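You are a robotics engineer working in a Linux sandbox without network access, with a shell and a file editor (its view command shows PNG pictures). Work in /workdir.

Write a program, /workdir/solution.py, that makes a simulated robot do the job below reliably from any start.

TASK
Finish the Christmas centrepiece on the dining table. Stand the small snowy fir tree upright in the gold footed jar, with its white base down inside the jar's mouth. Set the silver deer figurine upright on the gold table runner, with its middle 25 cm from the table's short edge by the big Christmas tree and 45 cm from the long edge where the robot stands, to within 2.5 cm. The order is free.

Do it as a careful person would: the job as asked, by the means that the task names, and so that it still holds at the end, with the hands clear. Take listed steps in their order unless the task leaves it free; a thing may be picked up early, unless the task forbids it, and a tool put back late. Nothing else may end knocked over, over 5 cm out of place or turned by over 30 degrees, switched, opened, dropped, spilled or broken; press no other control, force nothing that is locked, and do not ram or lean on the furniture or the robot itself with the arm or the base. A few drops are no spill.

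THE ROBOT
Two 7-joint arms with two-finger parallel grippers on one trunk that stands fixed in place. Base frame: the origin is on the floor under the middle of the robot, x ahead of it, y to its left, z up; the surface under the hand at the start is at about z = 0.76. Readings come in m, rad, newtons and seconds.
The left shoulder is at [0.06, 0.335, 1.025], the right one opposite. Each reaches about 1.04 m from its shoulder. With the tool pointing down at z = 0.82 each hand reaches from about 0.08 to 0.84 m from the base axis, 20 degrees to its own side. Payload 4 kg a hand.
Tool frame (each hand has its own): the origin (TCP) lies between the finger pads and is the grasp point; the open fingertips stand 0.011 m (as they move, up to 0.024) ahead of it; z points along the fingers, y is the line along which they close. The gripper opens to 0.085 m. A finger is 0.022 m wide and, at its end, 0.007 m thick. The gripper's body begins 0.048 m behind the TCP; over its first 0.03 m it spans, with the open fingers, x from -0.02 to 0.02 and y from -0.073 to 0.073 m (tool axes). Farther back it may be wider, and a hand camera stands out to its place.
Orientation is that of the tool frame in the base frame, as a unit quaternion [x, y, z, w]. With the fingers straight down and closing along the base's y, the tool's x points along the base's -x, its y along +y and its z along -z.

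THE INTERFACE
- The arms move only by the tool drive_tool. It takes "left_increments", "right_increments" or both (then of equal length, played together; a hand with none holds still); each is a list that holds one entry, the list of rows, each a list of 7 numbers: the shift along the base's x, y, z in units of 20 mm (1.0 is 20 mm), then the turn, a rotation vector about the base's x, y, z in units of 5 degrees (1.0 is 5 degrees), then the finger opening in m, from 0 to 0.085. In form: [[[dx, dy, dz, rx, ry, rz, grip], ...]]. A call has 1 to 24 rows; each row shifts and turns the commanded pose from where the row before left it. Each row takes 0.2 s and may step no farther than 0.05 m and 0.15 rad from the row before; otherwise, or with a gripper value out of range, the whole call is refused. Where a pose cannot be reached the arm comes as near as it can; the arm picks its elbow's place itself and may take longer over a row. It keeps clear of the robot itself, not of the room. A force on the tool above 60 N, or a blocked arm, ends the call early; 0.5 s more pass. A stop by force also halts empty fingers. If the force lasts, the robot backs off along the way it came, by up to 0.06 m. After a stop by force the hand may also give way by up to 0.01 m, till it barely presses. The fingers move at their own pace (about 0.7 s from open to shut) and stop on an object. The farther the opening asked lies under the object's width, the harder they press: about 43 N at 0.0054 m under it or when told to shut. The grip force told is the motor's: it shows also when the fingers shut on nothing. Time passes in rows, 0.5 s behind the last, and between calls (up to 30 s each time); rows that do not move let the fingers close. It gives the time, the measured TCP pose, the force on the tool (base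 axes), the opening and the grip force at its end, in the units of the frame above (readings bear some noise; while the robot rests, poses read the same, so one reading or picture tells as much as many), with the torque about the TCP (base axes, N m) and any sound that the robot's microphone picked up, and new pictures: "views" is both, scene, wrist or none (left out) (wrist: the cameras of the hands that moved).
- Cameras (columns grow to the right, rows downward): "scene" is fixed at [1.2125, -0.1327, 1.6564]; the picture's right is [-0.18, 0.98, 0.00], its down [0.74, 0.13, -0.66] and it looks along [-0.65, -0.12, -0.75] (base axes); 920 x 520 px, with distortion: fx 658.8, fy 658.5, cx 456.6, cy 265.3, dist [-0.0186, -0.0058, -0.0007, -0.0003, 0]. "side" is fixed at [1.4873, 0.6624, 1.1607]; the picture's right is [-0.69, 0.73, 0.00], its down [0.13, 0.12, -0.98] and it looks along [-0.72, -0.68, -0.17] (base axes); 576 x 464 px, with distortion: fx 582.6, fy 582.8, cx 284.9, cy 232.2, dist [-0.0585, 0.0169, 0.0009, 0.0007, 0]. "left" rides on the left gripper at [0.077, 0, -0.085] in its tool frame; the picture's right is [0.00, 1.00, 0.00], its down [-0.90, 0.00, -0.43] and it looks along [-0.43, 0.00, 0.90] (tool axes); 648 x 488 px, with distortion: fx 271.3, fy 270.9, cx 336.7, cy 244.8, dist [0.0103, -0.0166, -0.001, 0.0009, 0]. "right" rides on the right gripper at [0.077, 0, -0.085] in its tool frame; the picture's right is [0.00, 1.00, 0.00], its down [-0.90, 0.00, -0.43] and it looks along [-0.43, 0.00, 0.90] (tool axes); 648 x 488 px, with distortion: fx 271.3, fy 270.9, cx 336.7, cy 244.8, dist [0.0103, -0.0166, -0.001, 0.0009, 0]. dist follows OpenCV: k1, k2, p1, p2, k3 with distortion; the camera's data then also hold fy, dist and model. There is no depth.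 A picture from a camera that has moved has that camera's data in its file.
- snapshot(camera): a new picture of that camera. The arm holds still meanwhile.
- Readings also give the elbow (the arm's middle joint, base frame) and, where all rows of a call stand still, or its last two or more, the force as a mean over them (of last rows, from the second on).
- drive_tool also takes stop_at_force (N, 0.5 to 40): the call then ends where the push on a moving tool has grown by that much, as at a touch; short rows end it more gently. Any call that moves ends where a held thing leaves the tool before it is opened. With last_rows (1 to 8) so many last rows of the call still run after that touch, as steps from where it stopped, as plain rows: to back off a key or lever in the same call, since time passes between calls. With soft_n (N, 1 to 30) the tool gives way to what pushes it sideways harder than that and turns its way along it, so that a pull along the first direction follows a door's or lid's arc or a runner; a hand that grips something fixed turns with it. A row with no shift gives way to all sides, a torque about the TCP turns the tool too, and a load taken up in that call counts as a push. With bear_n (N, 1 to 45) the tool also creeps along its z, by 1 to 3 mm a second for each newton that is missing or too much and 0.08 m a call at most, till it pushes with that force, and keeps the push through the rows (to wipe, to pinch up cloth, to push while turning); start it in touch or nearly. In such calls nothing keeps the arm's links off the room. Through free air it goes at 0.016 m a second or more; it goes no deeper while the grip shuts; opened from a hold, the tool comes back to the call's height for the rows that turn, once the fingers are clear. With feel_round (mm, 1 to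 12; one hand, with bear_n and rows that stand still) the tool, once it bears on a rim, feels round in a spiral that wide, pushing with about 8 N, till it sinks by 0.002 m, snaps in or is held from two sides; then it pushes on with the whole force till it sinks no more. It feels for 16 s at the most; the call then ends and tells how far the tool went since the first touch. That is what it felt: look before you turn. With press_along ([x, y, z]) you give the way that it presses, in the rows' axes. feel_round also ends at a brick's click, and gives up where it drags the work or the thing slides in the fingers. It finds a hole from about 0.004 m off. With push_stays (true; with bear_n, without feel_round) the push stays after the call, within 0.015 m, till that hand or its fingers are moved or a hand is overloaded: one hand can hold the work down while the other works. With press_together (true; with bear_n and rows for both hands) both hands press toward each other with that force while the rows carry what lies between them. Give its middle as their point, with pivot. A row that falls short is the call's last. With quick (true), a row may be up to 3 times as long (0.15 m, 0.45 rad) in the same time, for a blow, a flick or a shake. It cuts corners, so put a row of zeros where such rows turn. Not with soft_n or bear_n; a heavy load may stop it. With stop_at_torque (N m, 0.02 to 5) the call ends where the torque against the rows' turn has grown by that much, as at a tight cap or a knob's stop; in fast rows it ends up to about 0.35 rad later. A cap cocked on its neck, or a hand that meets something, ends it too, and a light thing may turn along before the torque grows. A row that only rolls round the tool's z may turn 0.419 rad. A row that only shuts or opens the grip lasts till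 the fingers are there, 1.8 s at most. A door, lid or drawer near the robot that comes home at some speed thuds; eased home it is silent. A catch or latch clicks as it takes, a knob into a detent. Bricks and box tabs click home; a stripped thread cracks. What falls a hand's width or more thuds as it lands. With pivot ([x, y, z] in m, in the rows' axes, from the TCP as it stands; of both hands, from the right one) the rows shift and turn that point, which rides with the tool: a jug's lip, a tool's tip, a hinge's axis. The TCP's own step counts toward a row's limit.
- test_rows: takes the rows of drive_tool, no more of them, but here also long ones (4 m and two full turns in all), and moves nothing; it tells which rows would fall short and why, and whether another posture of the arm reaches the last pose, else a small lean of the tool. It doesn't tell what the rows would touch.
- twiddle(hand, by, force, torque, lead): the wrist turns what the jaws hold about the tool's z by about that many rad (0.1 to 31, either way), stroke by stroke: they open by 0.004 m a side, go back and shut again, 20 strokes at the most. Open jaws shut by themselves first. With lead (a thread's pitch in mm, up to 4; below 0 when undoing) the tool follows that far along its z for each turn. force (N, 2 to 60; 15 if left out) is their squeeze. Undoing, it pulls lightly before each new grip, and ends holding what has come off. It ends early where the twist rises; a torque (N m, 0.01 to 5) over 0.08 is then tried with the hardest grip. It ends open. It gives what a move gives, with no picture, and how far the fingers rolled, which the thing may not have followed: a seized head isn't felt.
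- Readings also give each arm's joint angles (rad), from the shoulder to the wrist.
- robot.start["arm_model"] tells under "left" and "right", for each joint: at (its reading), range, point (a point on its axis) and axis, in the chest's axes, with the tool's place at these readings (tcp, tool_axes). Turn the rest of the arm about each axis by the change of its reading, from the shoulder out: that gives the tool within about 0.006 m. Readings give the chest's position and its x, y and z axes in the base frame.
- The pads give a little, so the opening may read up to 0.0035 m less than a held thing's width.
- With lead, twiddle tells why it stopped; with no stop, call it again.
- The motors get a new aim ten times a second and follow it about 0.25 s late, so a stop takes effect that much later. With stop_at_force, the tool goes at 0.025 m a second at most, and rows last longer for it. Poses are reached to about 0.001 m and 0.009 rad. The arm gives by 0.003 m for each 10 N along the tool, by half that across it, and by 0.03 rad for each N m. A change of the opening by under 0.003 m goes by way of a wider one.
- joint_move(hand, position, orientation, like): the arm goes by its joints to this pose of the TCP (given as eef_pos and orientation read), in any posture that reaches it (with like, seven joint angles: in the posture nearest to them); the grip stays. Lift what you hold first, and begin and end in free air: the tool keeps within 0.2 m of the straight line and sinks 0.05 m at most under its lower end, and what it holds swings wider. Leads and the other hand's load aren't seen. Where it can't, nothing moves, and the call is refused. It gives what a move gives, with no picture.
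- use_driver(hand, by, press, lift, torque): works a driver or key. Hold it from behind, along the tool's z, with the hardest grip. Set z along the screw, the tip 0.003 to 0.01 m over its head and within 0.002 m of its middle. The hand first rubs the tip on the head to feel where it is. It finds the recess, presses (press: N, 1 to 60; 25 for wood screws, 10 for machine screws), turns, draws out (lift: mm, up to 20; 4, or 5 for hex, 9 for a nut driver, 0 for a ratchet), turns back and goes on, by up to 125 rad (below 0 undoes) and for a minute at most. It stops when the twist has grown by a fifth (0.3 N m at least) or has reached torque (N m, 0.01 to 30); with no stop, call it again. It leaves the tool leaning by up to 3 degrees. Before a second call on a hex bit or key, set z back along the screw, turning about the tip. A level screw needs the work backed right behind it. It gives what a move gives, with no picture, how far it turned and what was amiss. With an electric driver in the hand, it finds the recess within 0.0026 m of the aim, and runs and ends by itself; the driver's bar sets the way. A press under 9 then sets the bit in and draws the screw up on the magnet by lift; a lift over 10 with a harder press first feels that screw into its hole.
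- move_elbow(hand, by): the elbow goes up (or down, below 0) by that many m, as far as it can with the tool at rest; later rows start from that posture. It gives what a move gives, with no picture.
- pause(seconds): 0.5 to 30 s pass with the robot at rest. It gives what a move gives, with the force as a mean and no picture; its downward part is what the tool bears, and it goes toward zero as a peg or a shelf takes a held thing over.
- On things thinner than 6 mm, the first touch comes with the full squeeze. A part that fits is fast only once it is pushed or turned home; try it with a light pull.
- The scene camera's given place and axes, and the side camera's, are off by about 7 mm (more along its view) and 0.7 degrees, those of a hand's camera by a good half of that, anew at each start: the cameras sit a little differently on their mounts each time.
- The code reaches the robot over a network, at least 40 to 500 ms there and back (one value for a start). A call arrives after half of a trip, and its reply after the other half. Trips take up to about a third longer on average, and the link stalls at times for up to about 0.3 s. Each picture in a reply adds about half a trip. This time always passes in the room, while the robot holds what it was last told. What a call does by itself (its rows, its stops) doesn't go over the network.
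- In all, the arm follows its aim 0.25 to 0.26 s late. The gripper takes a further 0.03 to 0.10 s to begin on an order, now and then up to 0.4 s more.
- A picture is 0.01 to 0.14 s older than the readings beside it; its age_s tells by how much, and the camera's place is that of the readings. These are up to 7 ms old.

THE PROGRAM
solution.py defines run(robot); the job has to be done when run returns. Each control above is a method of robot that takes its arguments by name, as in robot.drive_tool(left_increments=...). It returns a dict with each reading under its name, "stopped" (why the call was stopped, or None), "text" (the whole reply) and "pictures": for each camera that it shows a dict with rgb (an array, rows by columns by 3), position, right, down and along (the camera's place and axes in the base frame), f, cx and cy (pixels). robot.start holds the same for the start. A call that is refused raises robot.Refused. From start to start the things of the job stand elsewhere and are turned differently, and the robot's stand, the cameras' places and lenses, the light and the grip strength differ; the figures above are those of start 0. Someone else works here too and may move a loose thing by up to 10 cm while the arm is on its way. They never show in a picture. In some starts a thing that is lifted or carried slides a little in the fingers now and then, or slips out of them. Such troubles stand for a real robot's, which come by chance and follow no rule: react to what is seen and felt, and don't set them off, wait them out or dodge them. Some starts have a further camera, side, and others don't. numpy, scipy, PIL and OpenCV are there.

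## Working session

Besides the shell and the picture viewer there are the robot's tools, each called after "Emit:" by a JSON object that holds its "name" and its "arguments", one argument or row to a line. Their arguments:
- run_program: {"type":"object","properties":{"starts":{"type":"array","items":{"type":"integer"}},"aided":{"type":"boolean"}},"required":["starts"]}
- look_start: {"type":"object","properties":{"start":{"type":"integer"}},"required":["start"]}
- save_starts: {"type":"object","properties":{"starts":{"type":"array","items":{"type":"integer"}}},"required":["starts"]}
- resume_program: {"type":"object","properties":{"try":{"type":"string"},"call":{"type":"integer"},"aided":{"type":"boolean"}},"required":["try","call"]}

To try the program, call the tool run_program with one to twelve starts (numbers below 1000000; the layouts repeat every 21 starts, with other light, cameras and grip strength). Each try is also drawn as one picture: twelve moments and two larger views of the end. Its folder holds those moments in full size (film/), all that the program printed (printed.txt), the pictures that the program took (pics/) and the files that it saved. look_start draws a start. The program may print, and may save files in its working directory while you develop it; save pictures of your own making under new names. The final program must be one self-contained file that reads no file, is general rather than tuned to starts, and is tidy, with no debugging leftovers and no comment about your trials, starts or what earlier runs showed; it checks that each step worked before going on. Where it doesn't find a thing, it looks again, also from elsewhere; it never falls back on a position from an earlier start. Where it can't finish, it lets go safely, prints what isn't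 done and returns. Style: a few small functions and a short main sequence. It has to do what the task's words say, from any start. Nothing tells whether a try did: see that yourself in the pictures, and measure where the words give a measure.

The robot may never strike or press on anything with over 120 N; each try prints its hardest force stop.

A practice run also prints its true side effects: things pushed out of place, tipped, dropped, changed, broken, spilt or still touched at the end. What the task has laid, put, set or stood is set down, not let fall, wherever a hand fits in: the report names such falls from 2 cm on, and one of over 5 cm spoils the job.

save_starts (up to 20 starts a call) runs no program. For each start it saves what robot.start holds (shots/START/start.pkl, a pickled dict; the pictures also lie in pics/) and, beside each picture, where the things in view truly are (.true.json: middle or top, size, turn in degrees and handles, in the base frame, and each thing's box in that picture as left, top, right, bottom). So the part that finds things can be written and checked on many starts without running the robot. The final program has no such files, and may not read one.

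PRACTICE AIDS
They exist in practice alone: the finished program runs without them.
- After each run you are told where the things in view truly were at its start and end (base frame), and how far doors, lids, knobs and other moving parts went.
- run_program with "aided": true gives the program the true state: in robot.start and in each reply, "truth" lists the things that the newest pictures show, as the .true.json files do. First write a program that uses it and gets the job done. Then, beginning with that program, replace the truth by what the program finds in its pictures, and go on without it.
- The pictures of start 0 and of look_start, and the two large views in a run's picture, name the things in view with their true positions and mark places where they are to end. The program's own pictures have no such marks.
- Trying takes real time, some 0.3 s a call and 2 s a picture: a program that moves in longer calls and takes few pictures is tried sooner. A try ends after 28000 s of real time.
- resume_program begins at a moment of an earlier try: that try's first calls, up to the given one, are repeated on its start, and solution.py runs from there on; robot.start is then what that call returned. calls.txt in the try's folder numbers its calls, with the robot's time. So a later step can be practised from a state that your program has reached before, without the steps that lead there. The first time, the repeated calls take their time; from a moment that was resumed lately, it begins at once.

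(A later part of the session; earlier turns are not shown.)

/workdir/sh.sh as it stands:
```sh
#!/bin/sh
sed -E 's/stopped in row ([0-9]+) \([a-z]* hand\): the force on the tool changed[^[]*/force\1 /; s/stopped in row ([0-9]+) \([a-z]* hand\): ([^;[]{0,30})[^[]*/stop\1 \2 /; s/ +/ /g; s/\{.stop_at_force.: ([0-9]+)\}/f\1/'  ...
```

Emit:
{"name": "run_program", "arguments": {
  "starts": [122,126,127,128,129,130,131,132,133,134,135,136]
}}

```text
start 122: the program ran to its end; ended at 1215 s after 776 calls; force stops 0; side effects: none; picture: runs/019_start122/film.png
truly, at the start (base frame, m): small snowy fir tree middle [0.469, -0.217, 0.905], turned -84.0 degrees; jar top [0.84, -0.198, 0.803], turned -90.0 degrees; deer figurine middle [0.451, 0.02, 0.844], turned -90.0 degrees; table runner middle [0.846, -0.663, 0.761], its own corners [[0.672, 0.255, 0.761], [0.672, -1.576, 0.761], [1.017, -1.579, 0.761], [1.017, 0.252, 0.761]], 100% lying open; glitter bauble middle [0.496, 0.463, 1.035], turned -11.0 degrees; bauble middle [0.394, 0.561, 0.912], turned -28.0 degrees
truly, at the end (base frame, m): small snowy fir tree middle [0.832, -0.169, 0.968], turned -71.0 degrees; deer figurine middle [0.559, -0.04, 0.844], turned -30.0 degrees; table runner middle [0.846, -0.663, 0.761], its own corners [[0.672, 0.255, 0.761], [0.672, -1.576, 0.761], [1.017, -1.579, 0.761], [1.017, 0.252, 0.761]], 100% lying open; glitter bauble middle [0.496, 0.463, 1.035], turned -11.0 degrees
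Trying again: the fir is not in the fingers
Trying again: the fir is not in the fingers
Trying again: the deer has moved
The deer has slid in the fingers; setting it down for a new grip.
Not done: the deer is not in its place (there is no way to move the deer).

start 126: the program ran to its end; ended at 498 s after 292 calls; force stops 0; side effects: none; picture: runs/019_start126/film.png
truly, at the start (base frame, m): small snowy fir tree middle [0.553, -0.172, 0.905], turned -90.0 degrees; jar top [0.84, -0.198, 0.803], turned -90.0 degrees; deer figurine middle [0.418, 0.036, 0.844], turned -90.0 degrees; table runner middle [0.846, -0.663, 0.761], its own corners [[0.673, 0.255, 0.761], [0.672, -1.577, 0.761], [1.017, -1.579, 0.761], [1.017, 0.252, 0.761]], 100% lying open; glitter bauble middle [0.496, 0.463, 1.035], turned -11.0 degrees; hammered ball ornament middle [0.716, -0.447, 0.798], turned -120.0 degrees; jar lid middle [0.77, -0.307, 0.816], turned -50.0 degrees
truly, at the end (base frame, m): small snowy fir tree middle [0.833, -0.169, 0.968], turned -70.0 degrees; deer figurine middle [0.798, 0.098, 0.846], turned 170.0 degrees; table runner middle [0.846, -0.663, 0.761], its own corners [[0.673, 0.255, 0.761], [0.672, -1.577, 0.761], [1.017, -1.579, 0.761], [1.017, 0.252, 0.761]], 100% lying open; glitter bauble middle [0.496, 0.463, 1.035], turned -11.0 degrees; bauble middle [0.402, 0.613, 1.229], turned -31.0 degrees; glitter bauble middle [0.47, 0.613, 1.346], turned -20.0 degrees; bauble middle [0.632, 0.601, 1.322], turned 10.0 degrees

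start 127: the program ran to its end; ended at 456 s after 292 calls; force stops 0; side effects: none; picture: runs/019_start127/film.png
truly, at the start (base frame, m): small snowy fir tree middle [0.453, -0.172, 0.905], turned -90.0 degrees; deer figurine middle [0.309, 0.179, 0.844], turned -90.0 degrees; table runner middle [0.746, -0.663, 0.761], its own corners [[0.573, 0.255, 0.761], [0.572, -1.577, 0.761], [0.917, -1.579, 0.761], [0.917, 0.252, 0.761]], 100% lying open; glitter bauble middle [0.396, 0.463, 1.035], turned -11.0 degrees; jar lid middle [0.67, -0.307, 0.816], turned -50.0 degrees; pine sprig middle [0.781, -0.353, 0.913], turned -115.0 degrees; footed jar middle [0.74, -0.198, 0.829], turned -90.0 degrees; hammered ball ornament middle [0.616, -0.447, 0.798], turned -120.0 degrees
truly, at the end (base frame, m): small snowy fir tree middle [0.733, -0.171, 0.968], turned -70.0 degrees; deer figurine middle [0.7, 0.098, 0.846], turned 169.0 degrees; table runner middle [0.746, -0.663, 0.761], its own corners [[0.572, 0.254, 0.761], [0.572, -1.577, 0.761], [0.917, -1.579, 0.761], [0.917, 0.252, 0.761]], 100% lying open; glitter bauble middle [0.396, 0.463, 1.035], turned -11.0 degrees; bauble middle [0.532, 0.601, 1.322], turned 10.0 degrees; bauble middle [0.302, 0.613, 1.229], turned -31.0 degrees; glitter bauble middle [0.37, 0.613, 1.346], turned -20.0 degrees

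start 128: the program ran to its end; ended at 466 s after 285 calls; force stops 0; side effects: none; picture: runs/019_start128/film.png
truly, at the start (base frame, m): small snowy fir tree middle [0.553, -0.122, 0.905], turned -90.0 degrees; jar top [0.84, -0.148, 0.803], turned -90.0 degrees; deer figurine middle [0.469, 0.164, 0.844], turned -90.0 degrees; table runner middle [0.846, -0.613, 0.761], its own corners [[0.673, 0.305, 0.761], [0.672, -1.527, 0.761], [1.017, -1.529, 0.761], [1.017, 0.302, 0.761]], 100% lying open; glitter bauble middle [0.496, 0.513, 1.035], turned -11.0 degrees; bauble middle [0.394, 0.611, 0.912], turned -28.0 degrees
truly, at the end (base frame, m): small snowy fir tree middle [0.836, -0.121, 0.967], turned -74.0 degrees; deer figurine middle [0.8, 0.15, 0.845], turned 169.0 degrees; table runner middle [0.846, -0.613, 0.761], its own corners [[0.673, 0.305, 0.761], [0.672, -1.527, 0.761], [1.017, -1.529, 0.761], [1.017, 0.302, 0.761]], 100% lying open; glitter bauble middle [0.496, 0.513, 1.035], turned -11.0 degrees; bauble middle [0.402, 0.663, 1.229], turned -31.0 degrees

start 129: the program ran to its end; ended at 1249 s after 792 calls; force stops 0; side effects: none; picture: runs/019_start129/film.png
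truly, at the start (base frame, m): small snowy fir tree middle [0.503, -0.172, 0.905], turned -90.0 degrees; deer figurine middle [0.355, 0.128, 0.844], turned -90.0 degrees; table runner middle [0.796, -0.663, 0.761], its own corners [[0.623, 0.255, 0.761], [0.622, -1.577, 0.761], [0.967, -1.579, 0.761], [0.967, 0.252, 0.761]], 100% lying open; glitter bauble middle [0.446, 0.463, 1.035], turned -11.0 degrees; jar lid middle [0.72, -0.307, 0.816], turned -50.0 degrees; hammered ball ornament middle [0.666, -0.447, 0.798], turned -120.0 degrees; pine sprig middle [0.831, -0.353, 0.913], turned -115.0 degrees; footed jar middle [0.79, -0.198, 0.829], turned -90.0 degrees; tuft of snow batting middle [0.816, -0.382, 0.823]; toy sleigh middle [0.807, -0.399, 0.831], turned -115.0 degrees
truly, at the end (base frame, m): small snowy fir tree middle [0.784, -0.171, 0.968], turned -70.0 degrees; deer figurine middle [0.751, 0.101, 0.845], turned 169.0 degrees; table runner middle [0.794, -0.667, 0.761], its own corners [[0.599, 0.219, 0.761], [0.622, -1.577, 0.761], [0.967, -1.579, 0.761], [0.942, 0.244, 0.761]], 100% lying open; glitter bauble middle [0.446, 0.463, 1.035], turned -11.0 degrees; bauble middle [0.352, 0.613, 1.229], turned -31.0 degrees; bauble middle [0.582, 0.601, 1.322], turned 10.0 degrees
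Trying again: the fir is not in the fingers
Trying again: there is no way to move the fir
Trying again: the fir is not where it was expected

start 130: the program ran to its end; ended at 622 s after 398 calls; force stops 0; side effects: none; picture: runs/019_start130/film.png
truly, at the start (base frame, m): small snowy fir tree middle [0.464, -0.173, 0.905], turned 1.0 degrees; jar top [0.79, -0.148, 0.803], turned -90.0 degrees; deer figurine middle [0.408, 0.204, 0.844], turned -90.0 degrees; table runner middle [0.796, -0.613, 0.761], its own corners [[0.623, 0.305, 0.761], [0.622, -1.527, 0.761], [0.967, -1.529, 0.761], [0.967, 0.302, 0.761]], 100% lying open; jar lid middle [0.72, -0.257, 0.816], turned -50.0 degrees; hammered ball ornament middle [0.666, -0.397, 0.798], turned -120.0 degrees; pine sprig middle [0.831, -0.303, 0.913], turned -115.0 degrees; glitter bauble middle [0.446, 0.513, 1.035], turned -11.0 degrees; footed jar middle [0.79, -0.148, 0.829], turned -90.0 degrees; tuft of snow batting middle [0.816, -0.332, 0.823]; toy sleigh middle [0.807, -0.349, 0.831], turned -115.0 degrees; marbled platter middle [0.754, -0.559, 0.986], turned -87.0 degrees
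truly, at the end (base frame, m): small snowy fir tree middle [0.786, -0.12, 0.968], turned -68.0 degrees; deer figurine middle [0.75, 0.148, 0.846], turned 168.0 degrees; table runner middle [0.796, -0.613, 0.761], its own corners [[0.623, 0.305, 0.761], [0.622, -1.527, 0.761], [0.967, -1.529, 0.761], [0.967, 0.302, 0.761]], 100% lying open; glitter bauble middle [0.446, 0.513, 1.035], turned -11.0 degrees
Trying again: the deer is not where it was expected
The deer has slid in the fingers; setting it down for a new grip.

start 131: the program ran to its end; ended at 583 s after 326 calls; force stops 0; side effects: none; picture: runs/019_start131/film.png
truly, at the start (base frame, m): small snowy fir tree middle [0.39, -0.24, 0.905], turned 85.0 degrees; deer figurine middle [0.411, 0.18, 0.844], turned -90.0 degrees; table runner middle [0.796, -0.663, 0.761], its own corners [[0.623, 0.255, 0.761], [0.622, -1.577, 0.761], [0.967, -1.579, 0.761], [0.967, 0.252, 0.761]], 100% lying open; glitter bauble middle [0.446, 0.463, 1.035], turned -11.0 degrees; jar lid middle [0.72, -0.307, 0.816], turned -50.0 degrees; hammered ball ornament middle [0.666, -0.447, 0.798], turned -120.0 degrees; pine sprig middle [0.831, -0.353, 0.913], turned -115.0 degrees; footed jar middle [0.79, -0.198, 0.829], turned -90.0 degrees; tuft of snow batting middle [0.816, -0.382, 0.823]; toy sleigh middle [0.807, -0.399, 0.831], turned -115.0 degrees
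truly, at the end (base frame, m): small snowy fir tree middle [0.777, -0.173, 0.967], turned -55.0 degrees; deer figurine middle [0.752, 0.097, 0.846], turned 169.0 degrees; table runner middle [0.796, -0.663, 0.761], its own corners [[0.622, 0.255, 0.761], [0.622, -1.577, 0.761], [0.967, -1.579, 0.761], [0.967, 0.252, 0.761]], 100% lying open; glitter bauble middle [0.446, 0.463, 1.035], turned -11.0 degrees; bauble middle [0.582, 0.601, 1.322], turned 10.0 degrees
Trying again: the hand was stopped on its way to the fir

start 132: the program ran to its end; ended at 591 s after 401 calls; force stops 0; side effects: none; picture: runs/019_start132/film.png
truly, at the start (base frame, m): small snowy fir tree middle [0.342, -0.176, 0.905], turned 175.0 degrees; jar top [0.74, -0.148, 0.803], turned -90.0 degrees; deer figurine middle [0.308, 0.136, 0.844], turned -90.0 degrees; table runner middle [0.746, -0.613, 0.761], its own corners [[0.572, 0.305, 0.761], [0.572, -1.526, 0.761], [0.917, -1.529, 0.761], [0.917, 0.302, 0.761]], 100% lying open; glitter bauble middle [0.396, 0.513, 1.035], turned -11.0 degrees; pine sprig middle [0.781, -0.303, 0.913], turned -115.0 degrees; jar lid middle [0.67, -0.257, 0.816], turned -50.0 degrees; hammered ball ornament middle [0.616, -0.397, 0.798], turned -120.0 degrees; footed jar middle [0.74, -0.148, 0.829], turned -90.0 degrees; tuft of snow batting middle [0.766, -0.332, 0.823]; toy sleigh middle [0.757, -0.349, 0.831], turned -115.0 degrees; marbled platter middle [0.704, -0.559, 0.986], turned -87.0 degrees; plate easel middle [0.677, -0.56, 0.925], turned -87.0 degrees
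truly, at the end (base frame, m): small snowy fir tree middle [0.734, -0.121, 0.968], turned -70.0 degrees; deer figurine middle [0.7, 0.149, 0.845], turned 169.0 degrees; table runner middle [0.746, -0.613, 0.761], its own corners [[0.572, 0.304, 0.761], [0.572, -1.526, 0.761], [0.917, -1.529, 0.761], [0.917, 0.302, 0.761]], 100% lying open; glitter bauble middle [0.396, 0.513, 1.035], turned -11.0 degrees

start 133: the program ran to its end; ended at 457 s after 292 calls; force stops 0; side effects: none; picture: runs/019_start133/film.png
truly, at the start (base frame, m): small snowy fir tree middle [0.503, -0.072, 0.905], turned -90.0 degrees; deer figurine middle [0.348, 0.153, 0.844], turned -90.0 degrees; table runner middle [0.796, -0.563, 0.761], its own corners [[0.623, 0.355, 0.761], [0.622, -1.477, 0.761], [0.967, -1.479, 0.761], [0.967, 0.352, 0.761]], 100% lying open; glitter bauble middle [0.446, 0.563, 1.035], turned -11.0 degrees; bauble middle [0.344, 0.661, 0.912], turned -28.0 degrees; jar lid middle [0.72, -0.207, 0.816], turned -50.0 degrees; pine sprig middle [0.831, -0.253, 0.913], turned -115.0 degrees; hammered ball ornament middle [0.666, -0.347, 0.798], turned -120.0 degrees
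truly, at the end (base frame, m): small snowy fir tree middle [0.784, -0.07, 0.968], turned -70.0 degrees; deer figurine middle [0.75, 0.199, 0.846], turned 169.0 degrees; table runner middle [0.796, -0.563, 0.761], its own corners [[0.623, 0.355, 0.761], [0.622, -1.477, 0.761], [0.967, -1.479, 0.761], [0.967, 0.352, 0.761]], 100% lying open; glitter bauble middle [0.446, 0.563, 1.035], turned -11.0 degrees

start 134: the program ran to its end; ended at 636 s after 398 calls; force stops 0; side effects: none; picture: runs/019_start134/film.png
truly, at the start (base frame, m): small snowy fir tree middle [0.407, -0.196, 0.905], turned 103.0 degrees; jar top [0.74, -0.148, 0.803], turned -90.0 degrees; deer figurine middle [0.324, 0.108, 0.844], turned -90.0 degrees; table runner middle [0.746, -0.613, 0.761], its own corners [[0.572, 0.305, 0.761], [0.572, -1.526, 0.761], [0.917, -1.529, 0.761], [0.917, 0.302, 0.761]], 100% lying open; glitter bauble middle [0.396, 0.513, 1.035], turned -11.0 degrees; jar lid middle [0.67, -0.257, 0.816], turned -50.0 degrees; footed jar middle [0.74, -0.148, 0.829], turned -90.0 degrees; pine sprig middle [0.781, -0.303, 0.913], turned -115.0 degrees; hammered ball ornament middle [0.616, -0.397, 0.798], turned -120.0 degrees; tuft of snow batting middle [0.766, -0.332, 0.823]
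truly, at the end (base frame, m): small snowy fir tree middle [0.734, -0.119, 0.968], turned -70.0 degrees; deer figurine middle [0.701, 0.149, 0.846], turned 169.0 degrees; table runner middle [0.746, -0.613, 0.761], its own corners [[0.572, 0.305, 0.761], [0.572, -1.526, 0.761], [0.917, -1.529, 0.761], [0.917, 0.302, 0.761]], 100% lying open; glitter bauble middle [0.396, 0.513, 1.035], turned -11.0 degrees

start 135: the program ran to its end; ended at 676 s after 394 calls; force stops 0; side effects: none; picture: runs/019_start135/film.png
truly, at the start (base frame, m): small snowy fir tree middle [0.478, -0.232, 0.905], turned -176.0 degrees; jar top [0.79, -0.198, 0.803], turned -90.0 degrees; deer figurine middle [0.392, 0.143, 0.844], turned -90.0 degrees; table runner middle [0.796, -0.663, 0.761], its own corners [[0.623, 0.255, 0.761], [0.622, -1.577, 0.761], [0.967, -1.579, 0.761], [0.967, 0.252, 0.761]], 100% lying open; glitter bauble middle [0.446, 0.463, 1.035], turned -11.0 degrees
truly, at the end (base frame, m): small snowy fir tree middle [0.784, -0.172, 0.967], turned -71.0 degrees; deer figurine middle [0.751, 0.1, 0.845], turned 169.0 degrees; table runner middle [0.796, -0.663, 0.761], its own corners [[0.623, 0.255, 0.761], [0.622, -1.577, 0.761], [0.967, -1.579, 0.761], [0.967, 0.252, 0.761]], 100% lying open; glitter bauble middle [0.446, 0.463, 1.035], turned -11.0 degrees; bauble middle [0.352, 0.613, 1.229], turned -31.0 degrees; glitter bauble middle [0.42, 0.613, 1.346], turned -20.0 degrees; bauble middle [0.582, 0.601, 1.322], turned 10.0 degrees

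start 136: the program ran to its end; ended at 700 s after 454 calls; force stops 0; side effects: none; picture: runs/019_start136/film.png
truly, at the start (base frame, m): small snowy fir tree middle [0.421, -0.178, 0.905], turned 74.0 degrees; deer figurine middle [0.373, 0.056, 0.844], turned -90.0 degrees; table runner middle [0.796, -0.613, 0.761], its own corners [[0.623, 0.305, 0.761], [0.622, -1.527, 0.761], [0.967, -1.529, 0.761], [0.967, 0.302, 0.761]], 100% lying open; hammered ball ornament middle [0.666, -0.397, 0.798], turned -120.0 degrees; jar lid middle [0.72, -0.257, 0.816], turned -50.0 degrees; pine sprig middle [0.831, -0.303, 0.913], turned -115.0 degrees; glitter bauble middle [0.446, 0.513, 1.035], turned -11.0 degrees; marbled platter middle [0.754, -0.559, 0.986], turned -87.0 degrees; footed jar middle [0.79, -0.148, 0.829], turned -90.0 degrees; tuft of snow batting middle [0.816, -0.332, 0.823]; toy sleigh middle [0.807, -0.349, 0.831], turned -115.0 degrees; plate easel middle [0.727, -0.56, 0.925], turned -87.0 degrees
truly, at the end (base frame, m): small snowy fir tree middle [0.783, -0.121, 0.968], turned -70.0 degrees; deer figurine middle [0.749, 0.15, 0.846], turned 170.0 degrees; table runner middle [0.796, -0.613, 0.761], its own corners [[0.623, 0.305, 0.761], [0.622, -1.527, 0.761], [0.967, -1.529, 0.761], [0.967, 0.302, 0.761]], 100% lying open; glitter bauble middle [0.446, 0.513, 1.035], turned -11.0 degrees; bauble middle [0.352, 0.663, 1.229], turned -31.0 degrees
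Trying again: the fir is not where it was expected
```

```bash
cd /workdir && grep -E "LOCATE (fir|deer) (4|10)|PLAN|PRINT|HELD|FAIL|shot" runs/019_start122/out.txt | awk '/shot/{s=$2;next}{print s,$0}' | ./sh.sh 170
```

```text
9 LOCATE fir 10 [ 0.467 -0.243 0.76 ] yaw -84 tilt 0.6 q 0.90 10.5s
9 LOCATE deer 10 [0.451 0.02 0.76 ] yaw -90 tilt 0.6 q 0.95 5.9s
9 PLAN fir right grasp [-0.027 0.01 0.232] hd 70 p 45 end [ 0.84 -0.197 0.822] yaw -70 tilt 0.0
20 HELD 146 fir [ 0.477 -0.229 0.785] yaw -92 tilt 3.8 | grasp [-0.028 0.003 0.245] hd 74 p 45 0.0464 24.2 -1.04 q 0.87
20 PLAN fir right grasp [-0.027 0.003 0.245] hd 74 p 45 end [ 0.84 -0.197 0.822] yaw -70 tilt 0.0
20 149 right [ 0.474 -0.217 1.184] hd -14 p 45 FAIL stop13 the held thing left the tool [ -0.6 1.2 -66.4 0.1 -0.3 -0.1] F [-1.3, -0.2, 0.4] gap 0.0 q [-0.6 -0.1 -1.1 2. 0
20 PRINT Trying again: the fir is not in the fingers
24 LOCATE fir 4 [ 0.494 -0.141 0.799] yaw -168 tilt 70.9 q 0.91 3.0s
24 PLAN fir left grasp [-0.027 0.01 0.228] hd 175 p 45 end [ 0.545 -0.417 0.799] yaw -145 tilt 70.9
35 HELD 233 fir [ 0.531 -0.141 0.791] yaw -144 tilt 58.4 | grasp [-0.021 -0.003 0.229] hd 165 p 59 0.0537 22.1 -0.05 q 0.83
35 PLAN fir left grasp [-0.022 -0.004 0.229] hd 165 p 59 end [ 0.546 -0.407 0.791] yaw -126 tilt 58.4
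37 HELD 244 fir [ 0.541 -0.129 0.976] yaw -132 tilt 49.3 | grasp [-0.028 -0.003 0.229] hd 151 p 67 0.0528 24.5 -1.39 q 0.77
37 PLAN fir left grasp [-0.029 -0.004 0.229] hd 150 p 67 end [ 0.547 -0.397 0.976] yaw -115 tilt 49.3
37 259 left [0.601 0.053 1.123] hd -78 p 53 FAIL stop3 the held thing left the tool [-0.4 -0.3 1.7 0.3 0.2 0. ] F [-0.5, 0.2, -0.4] gap 0.0 q [ 0.1 0.5 -0.2 1.1 -0.5 1.2 
37 PRINT Trying again: the fir is not in the fingers
41 LOCATE fir 4 [ 0.576 -0.022 0.76 ] yaw -117 tilt 0.5 q 0.90 2.8s
41 PLAN fir left grasp [-0.027 0.01 0.232] hd 55 p 45 end [ 0.56 -0.281 0.76 ] yaw -120 tilt 0.0
52 HELD 332 fir [ 0.586 -0.025 0.801] yaw -137 tilt 2.7 | grasp [-0.02 -0. 0.232] hd 74 p 48 0.043 24.5 -0.79 q 0.81
52 PLAN fir left grasp [-0.02 0. 0.232] hd 74 p 47 end [ 0.56 -0.281 0.76 ] yaw -120 tilt 0.0
54 HELD 342 fir [ 0.596 -0.019 0.952] yaw -139 tilt 3.0 | grasp [-0.023 -0.005 0.228] hd 73 p 46 0.0416 24.6 -1.01 q 0.81
56 HELD 350 fir [ 0.587 -0.105 0.921] yaw -132 tilt 2.9 | grasp [-0.025 -0.006 0.229] hd 71 p 45 0.0416 24.4 -0.91 q 0.83
58 HELD 359 fir [ 0.572 -0.195 0.873] yaw -126 tilt 0.7 | grasp [-0.025 -0.007 0.227] hd 72 p 45 0.0416 24.8 -1.1 q 0.87
60 HELD 368 fir [ 0.56 -0.283 0.797] yaw -119 tilt 0.3 | grasp [-0.027 -0.005 0.228] hd 71 p 45 0.0416 23.9 -0.82 q 0.76
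62 HELD 379 fir [ 0.558 -0.281 0.769] yaw -120 tilt 0.6 | grasp [-0.026 -0.006 0.227] hd 71 p 45 0.0416 24.4 -0.91 q 0.78
64 HELD 391 fir [ 0.561 -0.282 0.76 ] yaw -120 tilt 0.3 | grasp [-0.025 -0.006 0.229] hd 72 p 45 0.0416 24.4 3.03 q 0.79
68 LOCATE fir 4 [ 0.562 -0.282 0.76 ] yaw -120 tilt 1.2 q 0.88 2.0s
68 PLAN fir right grasp [-0.027 0.01 0.232] hd 85 p 45 end [ 0.84 -0.197 0.822] yaw -70 tilt 0.0
79 HELD 475 fir [ 0.575 -0.269 0.795] yaw -126 tilt 2.7 | grasp [-0.024 0.008 0.236] hd 88 p 46 0.046 22.9 -1.06 q 0.86
79 PLAN fir right grasp [-0.024 0.007 0.236] hd 88 p 46 end [ 0.84 -0.197 0.822] yaw -70 tilt 0.0
81 HELD 484 fir [ 0.574 -0.269 0.938] yaw -126 tilt 2.5 | grasp [-0.024 0.006 0.236] hd 88 p 46 0.046 21.6 -0.9 q 0.72
84 HELD 504 fir [ 0.661 -0.242 0.939] yaw -108 tilt 2.4 | grasp [-0.024 0.007 0.235] hd 88 p 46 0.046 22.1 -0.72 q 0.69
87 HELD 528 fir [ 0.749 -0.216 0.938] yaw -89 tilt 2.0 | grasp [-0.025 0.008 0.234] hd 87 p 46 0.046 21.9 -0.66 q 0.82
90 HELD 542 fir [ 0.839 -0.197 0.936] yaw -70 tilt 0.3 | grasp [-0.024 0.008 0.233] hd 87 p 45 0.046 22.1 -0.75 q 0.85
93 HELD 553 fir [ 0.839 -0.199 0.911] yaw -70 tilt 0.4 | grasp [-0.026 0.007 0.233] hd 86 p 45 0.046 21.9 -0.8 q 0.84
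96 HELD 565 fir [ 0.84 -0.2 0.866] yaw -70 tilt 1.0 | grasp [-0.024 0.007 0.233] hd 87 p 45 0.046 22.0 -0.69 q 0.87
96 569 right [ 0.839 -0.173 1.052] hd 17 p 45 FAIL force16 [-2.1 0.3 2.4 -0.3 0.2 -0.2] F [-0.1, -0.5, -0.1] gap 0.046 q [-0.1 0.8 -0.6 1.1 0.6 0.6 -0.2] (0.003, 3) 
99 HELD 578 fir [ 0.839 -0.195 0.822] yaw -71 tilt 0.4 | grasp [-0.024 0.007 0.233] hd 87 p 45 0.046 22.0 -1.79 q 0.89
103 LOCATE fir 4 [ 0.838 -0.194 0.823] yaw -70 tilt 1.0 q 0.91 1.5s
107 LOCATE deer 4 [0.451 0.02 0.759] yaw -90 tilt 0.7 q 0.94 1.0s
107 PLAN deer left grasp [0.047 0. 0.118] hd 180 p 80 end [0.8 0.099 0.762] yaw 170 tilt 0.0
117 PRINT Trying again: the deer has moved
117 670 left [0.442 0.033 1.2 ] hd 92 p 79 FAIL None [ 1.2 -9.9 -16.1 -0.3 -0.4 -0.2] F [-0.3, 0.7, -0.1] gap 0.0852 q [ 0.8 0.6 0.2 0.6 0. 2.1 -2.2] () 
121 LOCATE deer 4 [ 0.479 -0.022 0.76 ] yaw -87 tilt 0.6 q 0.91 1.1s
121 PLAN deer left grasp [0.047 0. 0.118] hd 180 p 80 end [0.8 0.099 0.762] yaw 170 tilt 0.0
132 HELD 742 deer [ 0.481 -0.02 0.796] yaw -88 tilt 2.1 | grasp [ 0.044 -0. 0.118] hd 178 p 82 0.0339 22.6 -3.49 q 0.83
132 PLAN deer left grasp [ 0.044 -0.001 0.119] hd 180 p 82 end [ 0.56 -0.042 0.76 ] yaw -120 tilt 0.0
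134 HELD 754 deer [ 0.564 -0.038 0.806] yaw -120 tilt 3.8 | grasp [ 0.046 -0. 0.117] hd 179 p 83 0.0336 22.4 -3.23 q 0.81
136 HELD 759 deer [ 0.568 -0.032 0.778] yaw -120 tilt 9.0 | grasp [ 0.048 -0. 0.118] hd 174 p 89 0.032 22.5 -3.48 q 0.79
138 HELD 774 deer [ 0.561 -0.041 0.759] yaw -119 tilt 0.2 | grasp [ 0.049 -0. 0.117] hd 169 p 88 0.032 23.2 -0.46 q 0.83
142 LOCATE deer 4 [ 0.56 -0.041 0.76 ] yaw -119 tilt 0.6 q 0.85 1.2s
142 PLAN deer right grasp [0.047 0. 0.118] hd 180 p 76 end [ 0.56 -0.042 0.76 ] yaw -60 tilt 0.0
149 841 right [ 0.538 -0.083 0.877] hd 61 p 75 FAIL force2 [-0.6 -0. 4.6 -0.3 -0. 0.1] F [-0.4, -0.8, 0.9] gap 0.0851 q [ 0.1 0.6 -0.4 1.7 0.1 0.7 0.6] () {'force': 5} 
153 HELD 851 deer [ 0.561 -0.041 0.798] yaw -119 tilt 0.9 | grasp [ 0.048 -0.001 0.123] hd 180 p 77 0.0345 24.3 -3.34 q 0.73
153 PLAN deer right grasp [ 0.047 -0.001 0.124] hd 179 p 76 end [ 0.56 -0.042 0.76 ] yaw -60 tilt 0.0
155 HELD 868 deer [ 0.561 -0.039 0.797] yaw -89 tilt 3.8 | grasp [ 0.042 -0.001 0.126] hd 179 p 79 0.0345 24.5 -3.33 q 0.73
157 HELD 882 deer [ 0.56 -0.042 0.804] yaw -60 tilt 2.8 | grasp [0.045 0. 0.125] hd -179 p 78 0.0345 24.4 -3.28 q 0.69
159 HELD 893 deer [ 0.56 -0.042 0.772] yaw -60 tilt 2.5 | grasp [0.045 0.001 0.125] hd -178 p 78 0.0345 24.4 -3.36 q 0.84
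161 HELD 898 deer [ 0.561 -0.039 0.764] yaw -60 tilt 2.2 | grasp [ 0.052 -0.001 0.117] hd -180 p 75 0.0345 24.2 -1.64 q 0.89
165 LOCATE deer 4 [ 0.56 -0.038 0.759] yaw -59 tilt 0.3 q 0.92 1.2s
165 PLAN deer right grasp [0.047 0. 0.118] hd 180 p 84 end [ 0.56 -0.042 0.76 ] yaw -30 tilt 0.0
176 HELD 983 deer [ 0.562 -0.041 0.764] yaw -59 tilt 2.8 | grasp [0.053 0. 0.15 ] hd 178 p 80 0.0332 24.8 0.13 q 0.89
176 PLAN deer right grasp [0.053 0. 0.148] hd 179 p 80 end [ 0.56 -0.042 0.76 ] yaw -60 tilt 0.0
176 PRINT The deer has slid in the fingers; setting it down for a new grip.
178 HELD 990 deer [ 0.565 -0.048 0.768] yaw -60 tilt 6.3 | grasp [0.055 0.001 0.149] hd -180 p 76 0.0328 24.9 -1.89 q 0.88
178 993 right [ 0.59 -0.087 0.907] hd 121 p 76 FAIL force10 [-2.9 3.3 8.9 -2.6 -1.6 0.3] F [-1.1, 0.1, -2.7] gap 0.0328 q [ 0.1 0.8 -0.6 1.1 0.2 1.3 1.6] (0.002, 4) 
180 HELD 996 deer [ 0.563 -0.044 0.765] yaw -59 tilt 3.1 | grasp [0.055 0. 0.149] hd 180 p 76 0.0328 24.1 -1.89 q 0.88
180 999 right [ 0.59 -0.089 0.907] hd 121 p 76 FAIL force5 [-2.1 3.9 9.9 -1.3 -1.2 0.3] F [0.5, -0.5, -0.2] gap 0.0328 q [ 0.1 0.8 -0.6 1.1 0.2 1.3 1.6] (0.002, 6) 
182 HELD 1003 deer [ 0.561 -0.041 0.76 ] yaw -58 tilt 1.3 | grasp [0.047 0.001 0.157] hd -179 p 79 0.0328 25.1 0.05 q 0.88
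186 LOCATE deer 4 [ 0.561 -0.042 0.759] yaw -59 tilt 0.3 q 0.91 1.2s
186 PLAN deer right grasp [0.047 0. 0.118] hd 180 p 90 end [ 0.56 -0.042 0.76 ] yaw -30 tilt 0.0
197 HELD 1089 deer [ 0.569 -0.052 0.797] yaw -58 tilt 3.1 | grasp [0.043 0.001 0.117] hd -168 p 86 0.0335 21.5 -2.98 q 0.77
197 PLAN deer right grasp [0.043 0.001 0.117] hd -166 p 86 end [ 0.56 -0.042 0.76 ] yaw -30 tilt 0.0
199 HELD 1103 deer [ 0.559 -0.041 0.803] yaw -30 tilt 4.5 | grasp [ 0.046 -0. 0.115] hd -178 p 84 0.0335 21.9 -3.02 q 0.81
201 HELD 1108 deer [ 0.56 -0.041 0.775] yaw -30 tilt 4.3 | grasp [0.046 0. 0.115] hd -174 p 84 0.0335 21.7 -3.51 q 0.83
203 HELD 1115 deer [ 0.558 -0.04 0.76 ] yaw -31 tilt 0.9 | grasp [0.046 0. 0.115] hd -174 p 85 0.0328 22.4 -0.21 q 0.81
203 1122 right [ 0.549 -0.119 1.2 ] hd 157 p 84 FAIL None [ 6.7 6.4 -35.2 0.4 -0.2 0.1] F [0.2, -0.4, 0.0] gap 0.0851 q [ 0.3 0.7 -0.1 0.4 -0. 2.1 2.2] () 
207 LOCATE deer 4 [ 0.558 -0.04 0.76 ] yaw -30 tilt 0.2 q 0.90 1.3s
211 LOCATE fir 4 [ 0.838 -0.194 0.824] yaw -70 tilt 0.8 q 0.91 2.3s
215 LOCATE deer 4 [ 0.558 -0.04 0.76 ] yaw -30 tilt 0.3 q 0.89 0.9s
215 PRINT Not done: the deer is not in its place (there is no way to move the deer).
```

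```bash
cd /workdir && grep -E "LOCATE (fir|deer) (4|10)|PLAN|PRINT|HELD|FAIL|shot" runs/019_start129/out.txt | awk '/shot/{s=$2;next}{print s,$0}' | ./sh.sh 170
```

```text
9 LOCATE fir 10 [ 0.498 -0.201 0.76 ] yaw -90 tilt 0.5 q 0.88 11.7s
9 LOCATE deer 10 [0.354 0.128 0.759] yaw -90 tilt 0.1 q 0.94 6.0s
9 PLAN fir right grasp [-0.027 0.01 0.232] hd 70 p 45 end [ 0.789 -0.198 0.822] yaw -70 tilt 0.0
20 HELD 154 fir [ 0.505 -0.193 0.798] yaw -89 tilt 2.1 | grasp [-0.026 0.007 0.234] hd 67 p 45 0.048 41.8 -0.38 q 0.89
20 PLAN fir right grasp [-0.027 0.008 0.233] hd 68 p 46 end [ 0.789 -0.198 0.822] yaw -70 tilt 0.0
20 157 right [ 0.508 -0.173 1.171] hd -20 p 45 FAIL stop9 the held thing left the tool [ -1. -0.9 -85.2 -0.1 -0.4 -0.3] F [0.0, 0.8, -0.2] gap 0.0001 q [ 0.2 0.2 -0.6 1.9
20 PRINT Trying again: the fir is not in the fingers
24 LOCATE fir 4 [ 0.552 -0.116 0.801] yaw -173 tilt 71.4 q 0.89 2.6s
24 PLAN fir left grasp [-0.025 0.002 0.23 ] hd -165 p 30 end [ 0.51 -0.162 0.76 ] yaw 150 tilt 0.0
35 HELD 240 fir [ 0.602 -0.122 0.798] yaw -151 tilt 60.5 | grasp [-0.022 -0. 0.229] hd -163 p 43 0.0562 40.5 0.11 q 0.89
35 PLAN fir left grasp [-0.022 0. 0.229] hd -163 p 43 end [ 0.51 -0.162 0.76 ] yaw 150 tilt 0.0
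37 HELD 246 fir [ 0.63 -0.102 0.793] yaw -138 tilt 49.1 | grasp [-0.018 -0.002 0.228] hd -162 p 55 0.0555 39.1 0.58 q 0.82
37 PLAN fir left grasp [-0.018 -0.002 0.228] hd -162 p 55 end [ 0.495 -0.275 0.793] yaw -129 tilt 49.1
40 HELD 258 fir [ 0.678 -0.05 0.889] yaw -121 tilt 28.4 | grasp [-0.024 -0.001 0.231] hd -140 p 78 0.0543 43.1 -0.83 q 0.85
40 PRINT Trying again: there is no way to move the fir
40 272 left [0.669 0.076 1.153] hd 64 p 55 FAIL None [ -6.4 3.5 -21.1 -12. 3.3 -8.7] F [-0.6, 0.1, -0.6] gap 0.0541 q [ 0.6 1. -1.1 0.1 1.5 2. -1.7] (0.005,) 
40 288 left [0.666 0.079 0.85 ] hd -81 p 75 FAIL force4 [ 1.8 -0.2 117. -0.3 0.1 0.3] F [0.4, 0.4, 0.8] gap 0.0541 q [-0.1 1.2 -1.5 0.9 1.1 1.6 -1.8] (0.003, 6) 
44 LOCATE fir 4 [ 0.676 -0.042 0.773] yaw -102 tilt 20.2 q 0.62 14.8s
44 PLAN fir left grasp [-0.027 0.01 0.231] hd 75 p 72 end [ 0.51 -0.162 0.76 ] yaw -120 tilt 0.0
62 PRINT Trying again: the fir is not where it was expected
66 LOCATE fir 4 [ 0.661 -0.046 0.803] yaw -143 tilt 71.1 q 0.90 2.5s
66 PLAN fir left grasp [-0.025 0.002 0.23 ] hd -165 p 15 end [ 0.496 -0.298 0.803] yaw -141 tilt 71.1
78 HELD 482 fir [ 0.714 -0.031 0.805] yaw -123 tilt 61.9 | grasp [-0.023 0.001 0.23 ] hd -163 p 26 0.0548 42.3 -0.42 q 0.89
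78 PLAN fir left grasp [-0.023 0.001 0.23 ] hd -163 p 26 end [ 0.495 -0.29 0.805] yaw -135 tilt 61.9
81 HELD 494 fir [ 0.719 -0.023 0.959] yaw -121 tilt 58.9 | grasp [-0.022 0. 0.229] hd -162 p 29 0.0548 42.2 -0.79 q 0.90
84 HELD 507 fir [ 0.646 -0.112 0.961] yaw -124 tilt 59.3 | grasp [-0.023 0.001 0.229] hd -161 p 30 0.0548 42.1 -0.96 q 0.88
86 HELD 517 fir [ 0.576 -0.199 0.96 ] yaw -132 tilt 59.3 | grasp [-0.022 0.001 0.229] hd -157 p 31 0.0545 40.4 -0.54 q 0.84
88 HELD 525 fir [ 0.536 -0.246 0.9 ] yaw -134 tilt 61.0 | grasp [-0.021 0.001 0.228] hd -158 p 31 0.0545 41.0 -0.99 q 0.86
90 HELD 534 fir [ 0.496 -0.289 0.836] yaw -135 tilt 61.6 | grasp [-0.022 -0. 0.228] hd -158 p 31 0.0545 40.6 -0.77 q 0.83
92 HELD 539 fir [ 0.494 -0.29 0.811] yaw -134 tilt 61.2 | grasp [-0.022 -0. 0.228] hd -158 p 31 0.0545 40.6 -0.77 q 0.84
94 HELD 545 fir [ 0.494 -0.29 0.804] yaw -136 tilt 62.0 | grasp [-0.022 0. 0.228] hd -158 p 31 0.0545 40.2 -0.61 q 0.85
98 LOCATE fir 4 [ 0.483 -0.29 0.803] yaw -155 tilt 72.4 q 0.94 1.7s
98 PLAN fir left grasp [-0.027 0.01 0.218] hd 170 p 60 end [ 0.51 -0.162 0.76 ] yaw 90 tilt 0.0
109 HELD 633 fir [ 0.493 -0.282 0.801] yaw -147 tilt 61.5 | grasp [-0.02 -0.002 0.223] hd 158 p 67 0.0544 43.1 -0.74 q 0.76
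109 PLAN fir left grasp [-0.021 -0.001 0.223] hd 158 p 67 end [ 0.51 -0.162 0.76 ] yaw -150 tilt 0.0
111 HELD 649 fir [ 0.493 -0.28 0.832] yaw -146 tilt 60.3 | grasp [-0.022 -0.003 0.223] hd 156 p 68 0.0544 42.4 -1.07 q 0.82
113 HELD 662 fir [ 0.501 -0.223 0.816] yaw -143 tilt 30.5 | grasp [-0.022 -0.002 0.223] hd 156 p 68 0.0544 43.0 -0.96 q 0.86
115 HELD 674 fir [ 0.512 -0.164 0.802] yaw -149 tilt 0.2 | grasp [-0.022 -0.003 0.223] hd 156 p 68 0.0544 42.4 -0.58 q 0.89
117 HELD 681 fir [ 0.509 -0.162 0.768] yaw -150 tilt 0.6 | grasp [-0.022 -0.003 0.223] hd 156 p 67 0.0544 42.7 -0.93 q 0.77
119 HELD 697 fir [ 0.509 -0.163 0.76 ] yaw -150 tilt 0.7 | grasp [-0.022 -0.002 0.222] hd 157 p 67 0.0544 42.5 3.1 q 0.79
123 LOCATE fir 4 [ 0.51 -0.164 0.76 ] yaw -150 tilt 0.8 q 0.93 1.9s
123 PLAN fir left grasp [-0.027 0.01 0.232] hd 55 p 45 end [ 0.51 -0.162 0.76 ] yaw -60 tilt 0.0
134 HELD 792 fir [ 0.532 -0.163 0.798] yaw -156 tilt 4.1 | grasp [-0.025 0.005 0.232] hd 57 p 44 0.0478 40.5 -0.81 q 0.87
134 PLAN fir left grasp [-0.025 0.005 0.232] hd 57 p 45 end [ 0.51 -0.162 0.76 ] yaw -60 tilt 0.0
136 HELD 804 fir [ 0.523 -0.161 0.799] yaw -140 tilt 2.9 | grasp [-0.025 -0.003 0.232] hd 72 p 44 0.0432 42.7 -0.53 q 0.89
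136 PLAN fir left grasp [-0.026 -0.002 0.232] hd 73 p 44 end [ 0.51 -0.162 0.76 ] yaw -60 tilt 0.0
138 HELD 818 fir [ 0.513 -0.158 0.801] yaw -99 tilt 1.8 | grasp [-0.026 -0.002 0.231] hd 72 p 44 0.0432 42.8 -0.9 q 0.83
140 HELD 831 fir [ 0.51 -0.161 0.803] yaw -60 tilt 0.7 | grasp [-0.026 -0.002 0.228] hd 71 p 43 0.0425 40.2 -0.86 q 0.91
142 HELD 837 fir [ 0.51 -0.162 0.768] yaw -60 tilt 0.7 | grasp [-0.026 -0.003 0.229] hd 71 p 43 0.0425 39.9 -0.79 q 0.88
142 840 left [ 0.496 -0.141 0.985] hd 12 p 43 FAIL force6 [ 0.5 1.2 6.3 -0.3 0.3 -0.4] F [-0.2, 0.1, 0.2] gap 0.0425 q [ 1.6 0.9 0.9 1.3 0.1 0.9 -1.4] (0.002, 4) 
144 HELD 843 fir [ 0.511 -0.162 0.763] yaw -60 tilt 0.5 | grasp [-0.026 -0.003 0.229] hd 71 p 42 0.0425 39.9 0.05 q 0.88
148 LOCATE fir 4 [ 0.512 -0.16 0.759] yaw -60 tilt 0.8 q 0.90 2.3s
148 PLAN fir right grasp [-0.027 0.01 0.232] hd 55 p 45 end [ 0.789 -0.198 0.822] yaw -70 tilt 0.0
159 HELD 926 fir [ 0.514 -0.132 0.794] yaw -69 tilt 6.0 | grasp [-0.028 0.004 0.236] hd 58 p 45 0.048 43.3 -0.47 q 0.90
159 PLAN fir right grasp [-0.028 0.004 0.236] hd 57 p 45 end [ 0.789 -0.198 0.822] yaw -70 tilt 0.0
161 HELD 936 fir [ 0.515 -0.135 0.938] yaw -69 tilt 5.2 | grasp [-0.028 0.003 0.237] hd 59 p 45 0.048 43.9 -0.87 q 0.82
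164 HELD 948 fir [ 0.607 -0.152 0.939] yaw -82 tilt 4.0 | grasp [-0.026 -0.001 0.237] hd 70 p 46 0.0438 43.5 -0.37 q 0.82
164 PLAN fir right grasp [-0.026 -0.001 0.236] hd 70 p 46 end [ 0.789 -0.198 0.822] yaw -70 tilt 0.0
167 HELD 962 fir [ 0.7 -0.175 0.937] yaw -76 tilt 1.9 | grasp [-0.026 -0.002 0.237] hd 71 p 46 0.0438 43.4 -0.69 q 0.80
170 HELD 975 fir [ 0.786 -0.202 0.939] yaw -68 tilt 2.0 | grasp [-0.027 -0.005 0.233] hd 71 p 44 0.0428 39.4 -0.91 q 0.86
173 HELD 988 fir [ 0.79 -0.198 0.911] yaw -70 tilt 0.3 | grasp [-0.027 -0.004 0.234] hd 71 p 45 0.0428 39.2 -0.8 q 0.88
176 HELD 1001 fir [ 0.789 -0.199 0.866] yaw -71 tilt 0.5 | grasp [-0.026 -0.004 0.233] hd 72 p 45 0.0428 39.6 -0.91 q 0.87
176 1006 right [ 0.778 -0.175 1.053] hd 2 p 44 FAIL force16 [-2.1 -0.4 3.2 -0.3 0. -0.4] F [-0.8, -1.3, -0.2] gap 0.0428 q [-0. 0.6 -0.6 1.4 1. 0.7 -0.9] (0.003, 3) 
179 HELD 1015 fir [ 0.788 -0.199 0.824] yaw -70 tilt 0.5 | grasp [-0.026 -0.005 0.233] hd 72 p 44 0.0428 39.3 -1.34 q 0.86
183 LOCATE fir 4 [ 0.789 -0.199 0.824] yaw -70 tilt 0.2 q 0.92 2.4s
183 1046 left [0.493 0.234 1.138] hd -143 p 46 FAIL None [ 5.3 -13. 5.2 -2.8 0.7 9.8] F [-0.3, 0.5, 0.2] gap 0.0851 q [-0.4 0.8 -0.8 0.8 -0.2 2. 1.9] () 
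187 LOCATE deer 4 [0.354 0.127 0.759] yaw -90 tilt 0.2 q 0.90 1.3s
187 PLAN deer left grasp [0.047 0. 0.118] hd 180 p 80 end [0.75 0.099 0.762] yaw 170 tilt 0.0
194 1105 left [0.356 0.08 0.875] hd 92 p 79 FAIL force2 [ 0.1 -1.3 2.9 -0.3 -0. 0.1] F [0.2, 0.4, 0.2] gap 0.0851 q [ 0.6 0.5 -0.3 1.8 0.3 1. -2.6] () {'force': 5} 
198 HELD 1116 deer [0.355 0.13 0.8 ] yaw -91 tilt 1.3 | grasp [ 0.048 -0.001 0.119] hd 178 p 80 0.0358 41.3 -3.34 q 0.86
198 PLAN deer left grasp [ 0.049 -0.001 0.119] hd 178 p 80 end [0.75 0.099 0.762] yaw 170 tilt 0.0
200 HELD 1127 deer [0.449 0.113 0.795] yaw -115 tilt 3.6 | grasp [ 0.046 -0.001 0.12 ] hd -179 p 76 0.0358 40.7 -3.37 q 0.80
202 HELD 1137 deer [0.546 0.102 0.8 ] yaw -140 tilt 6.0 | grasp [ 0.044 -0.003 0.117] hd 178 p 73 0.0358 40.8 -3.32 q 0.71
204 HELD 1152 deer [0.642 0.095 0.805] yaw -164 tilt 7.4 | grasp [ 0.04 -0.005 0.116] hd 178 p 72 0.0362 40.9 -3.21 q 0.70
206 HELD 1167 deer [0.753 0.104 0.806] yaw 170 tilt 8.6 | grasp [ 0.044 -0.003 0.12 ] hd 178 p 70 0.0358 42.0 -3.41 q 0.78
208 HELD 1175 deer [0.752 0.097 0.781] yaw 169 tilt 7.4 | grasp [ 0.043 -0.002 0.122] hd 178 p 72 0.0358 42.1 -3.23 q 0.80
210 HELD 1184 deer [0.751 0.102 0.761] yaw 169 tilt 0.6 | grasp [ 0.044 -0.001 0.122] hd 179 p 71 0.0358 41.3 -2.55 q 0.82
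214 LOCATE deer 4 [0.75 0.101 0.762] yaw 170 tilt 0.8 q 0.86 1.2s
218 LOCATE fir 4 [ 0.788 -0.199 0.824] yaw -70 tilt 0.2 q 0.92 1.6s
222 LOCATE deer 4 [0.75 0.101 0.762] yaw 170 tilt 0.8 q 0.84 1.1s
```

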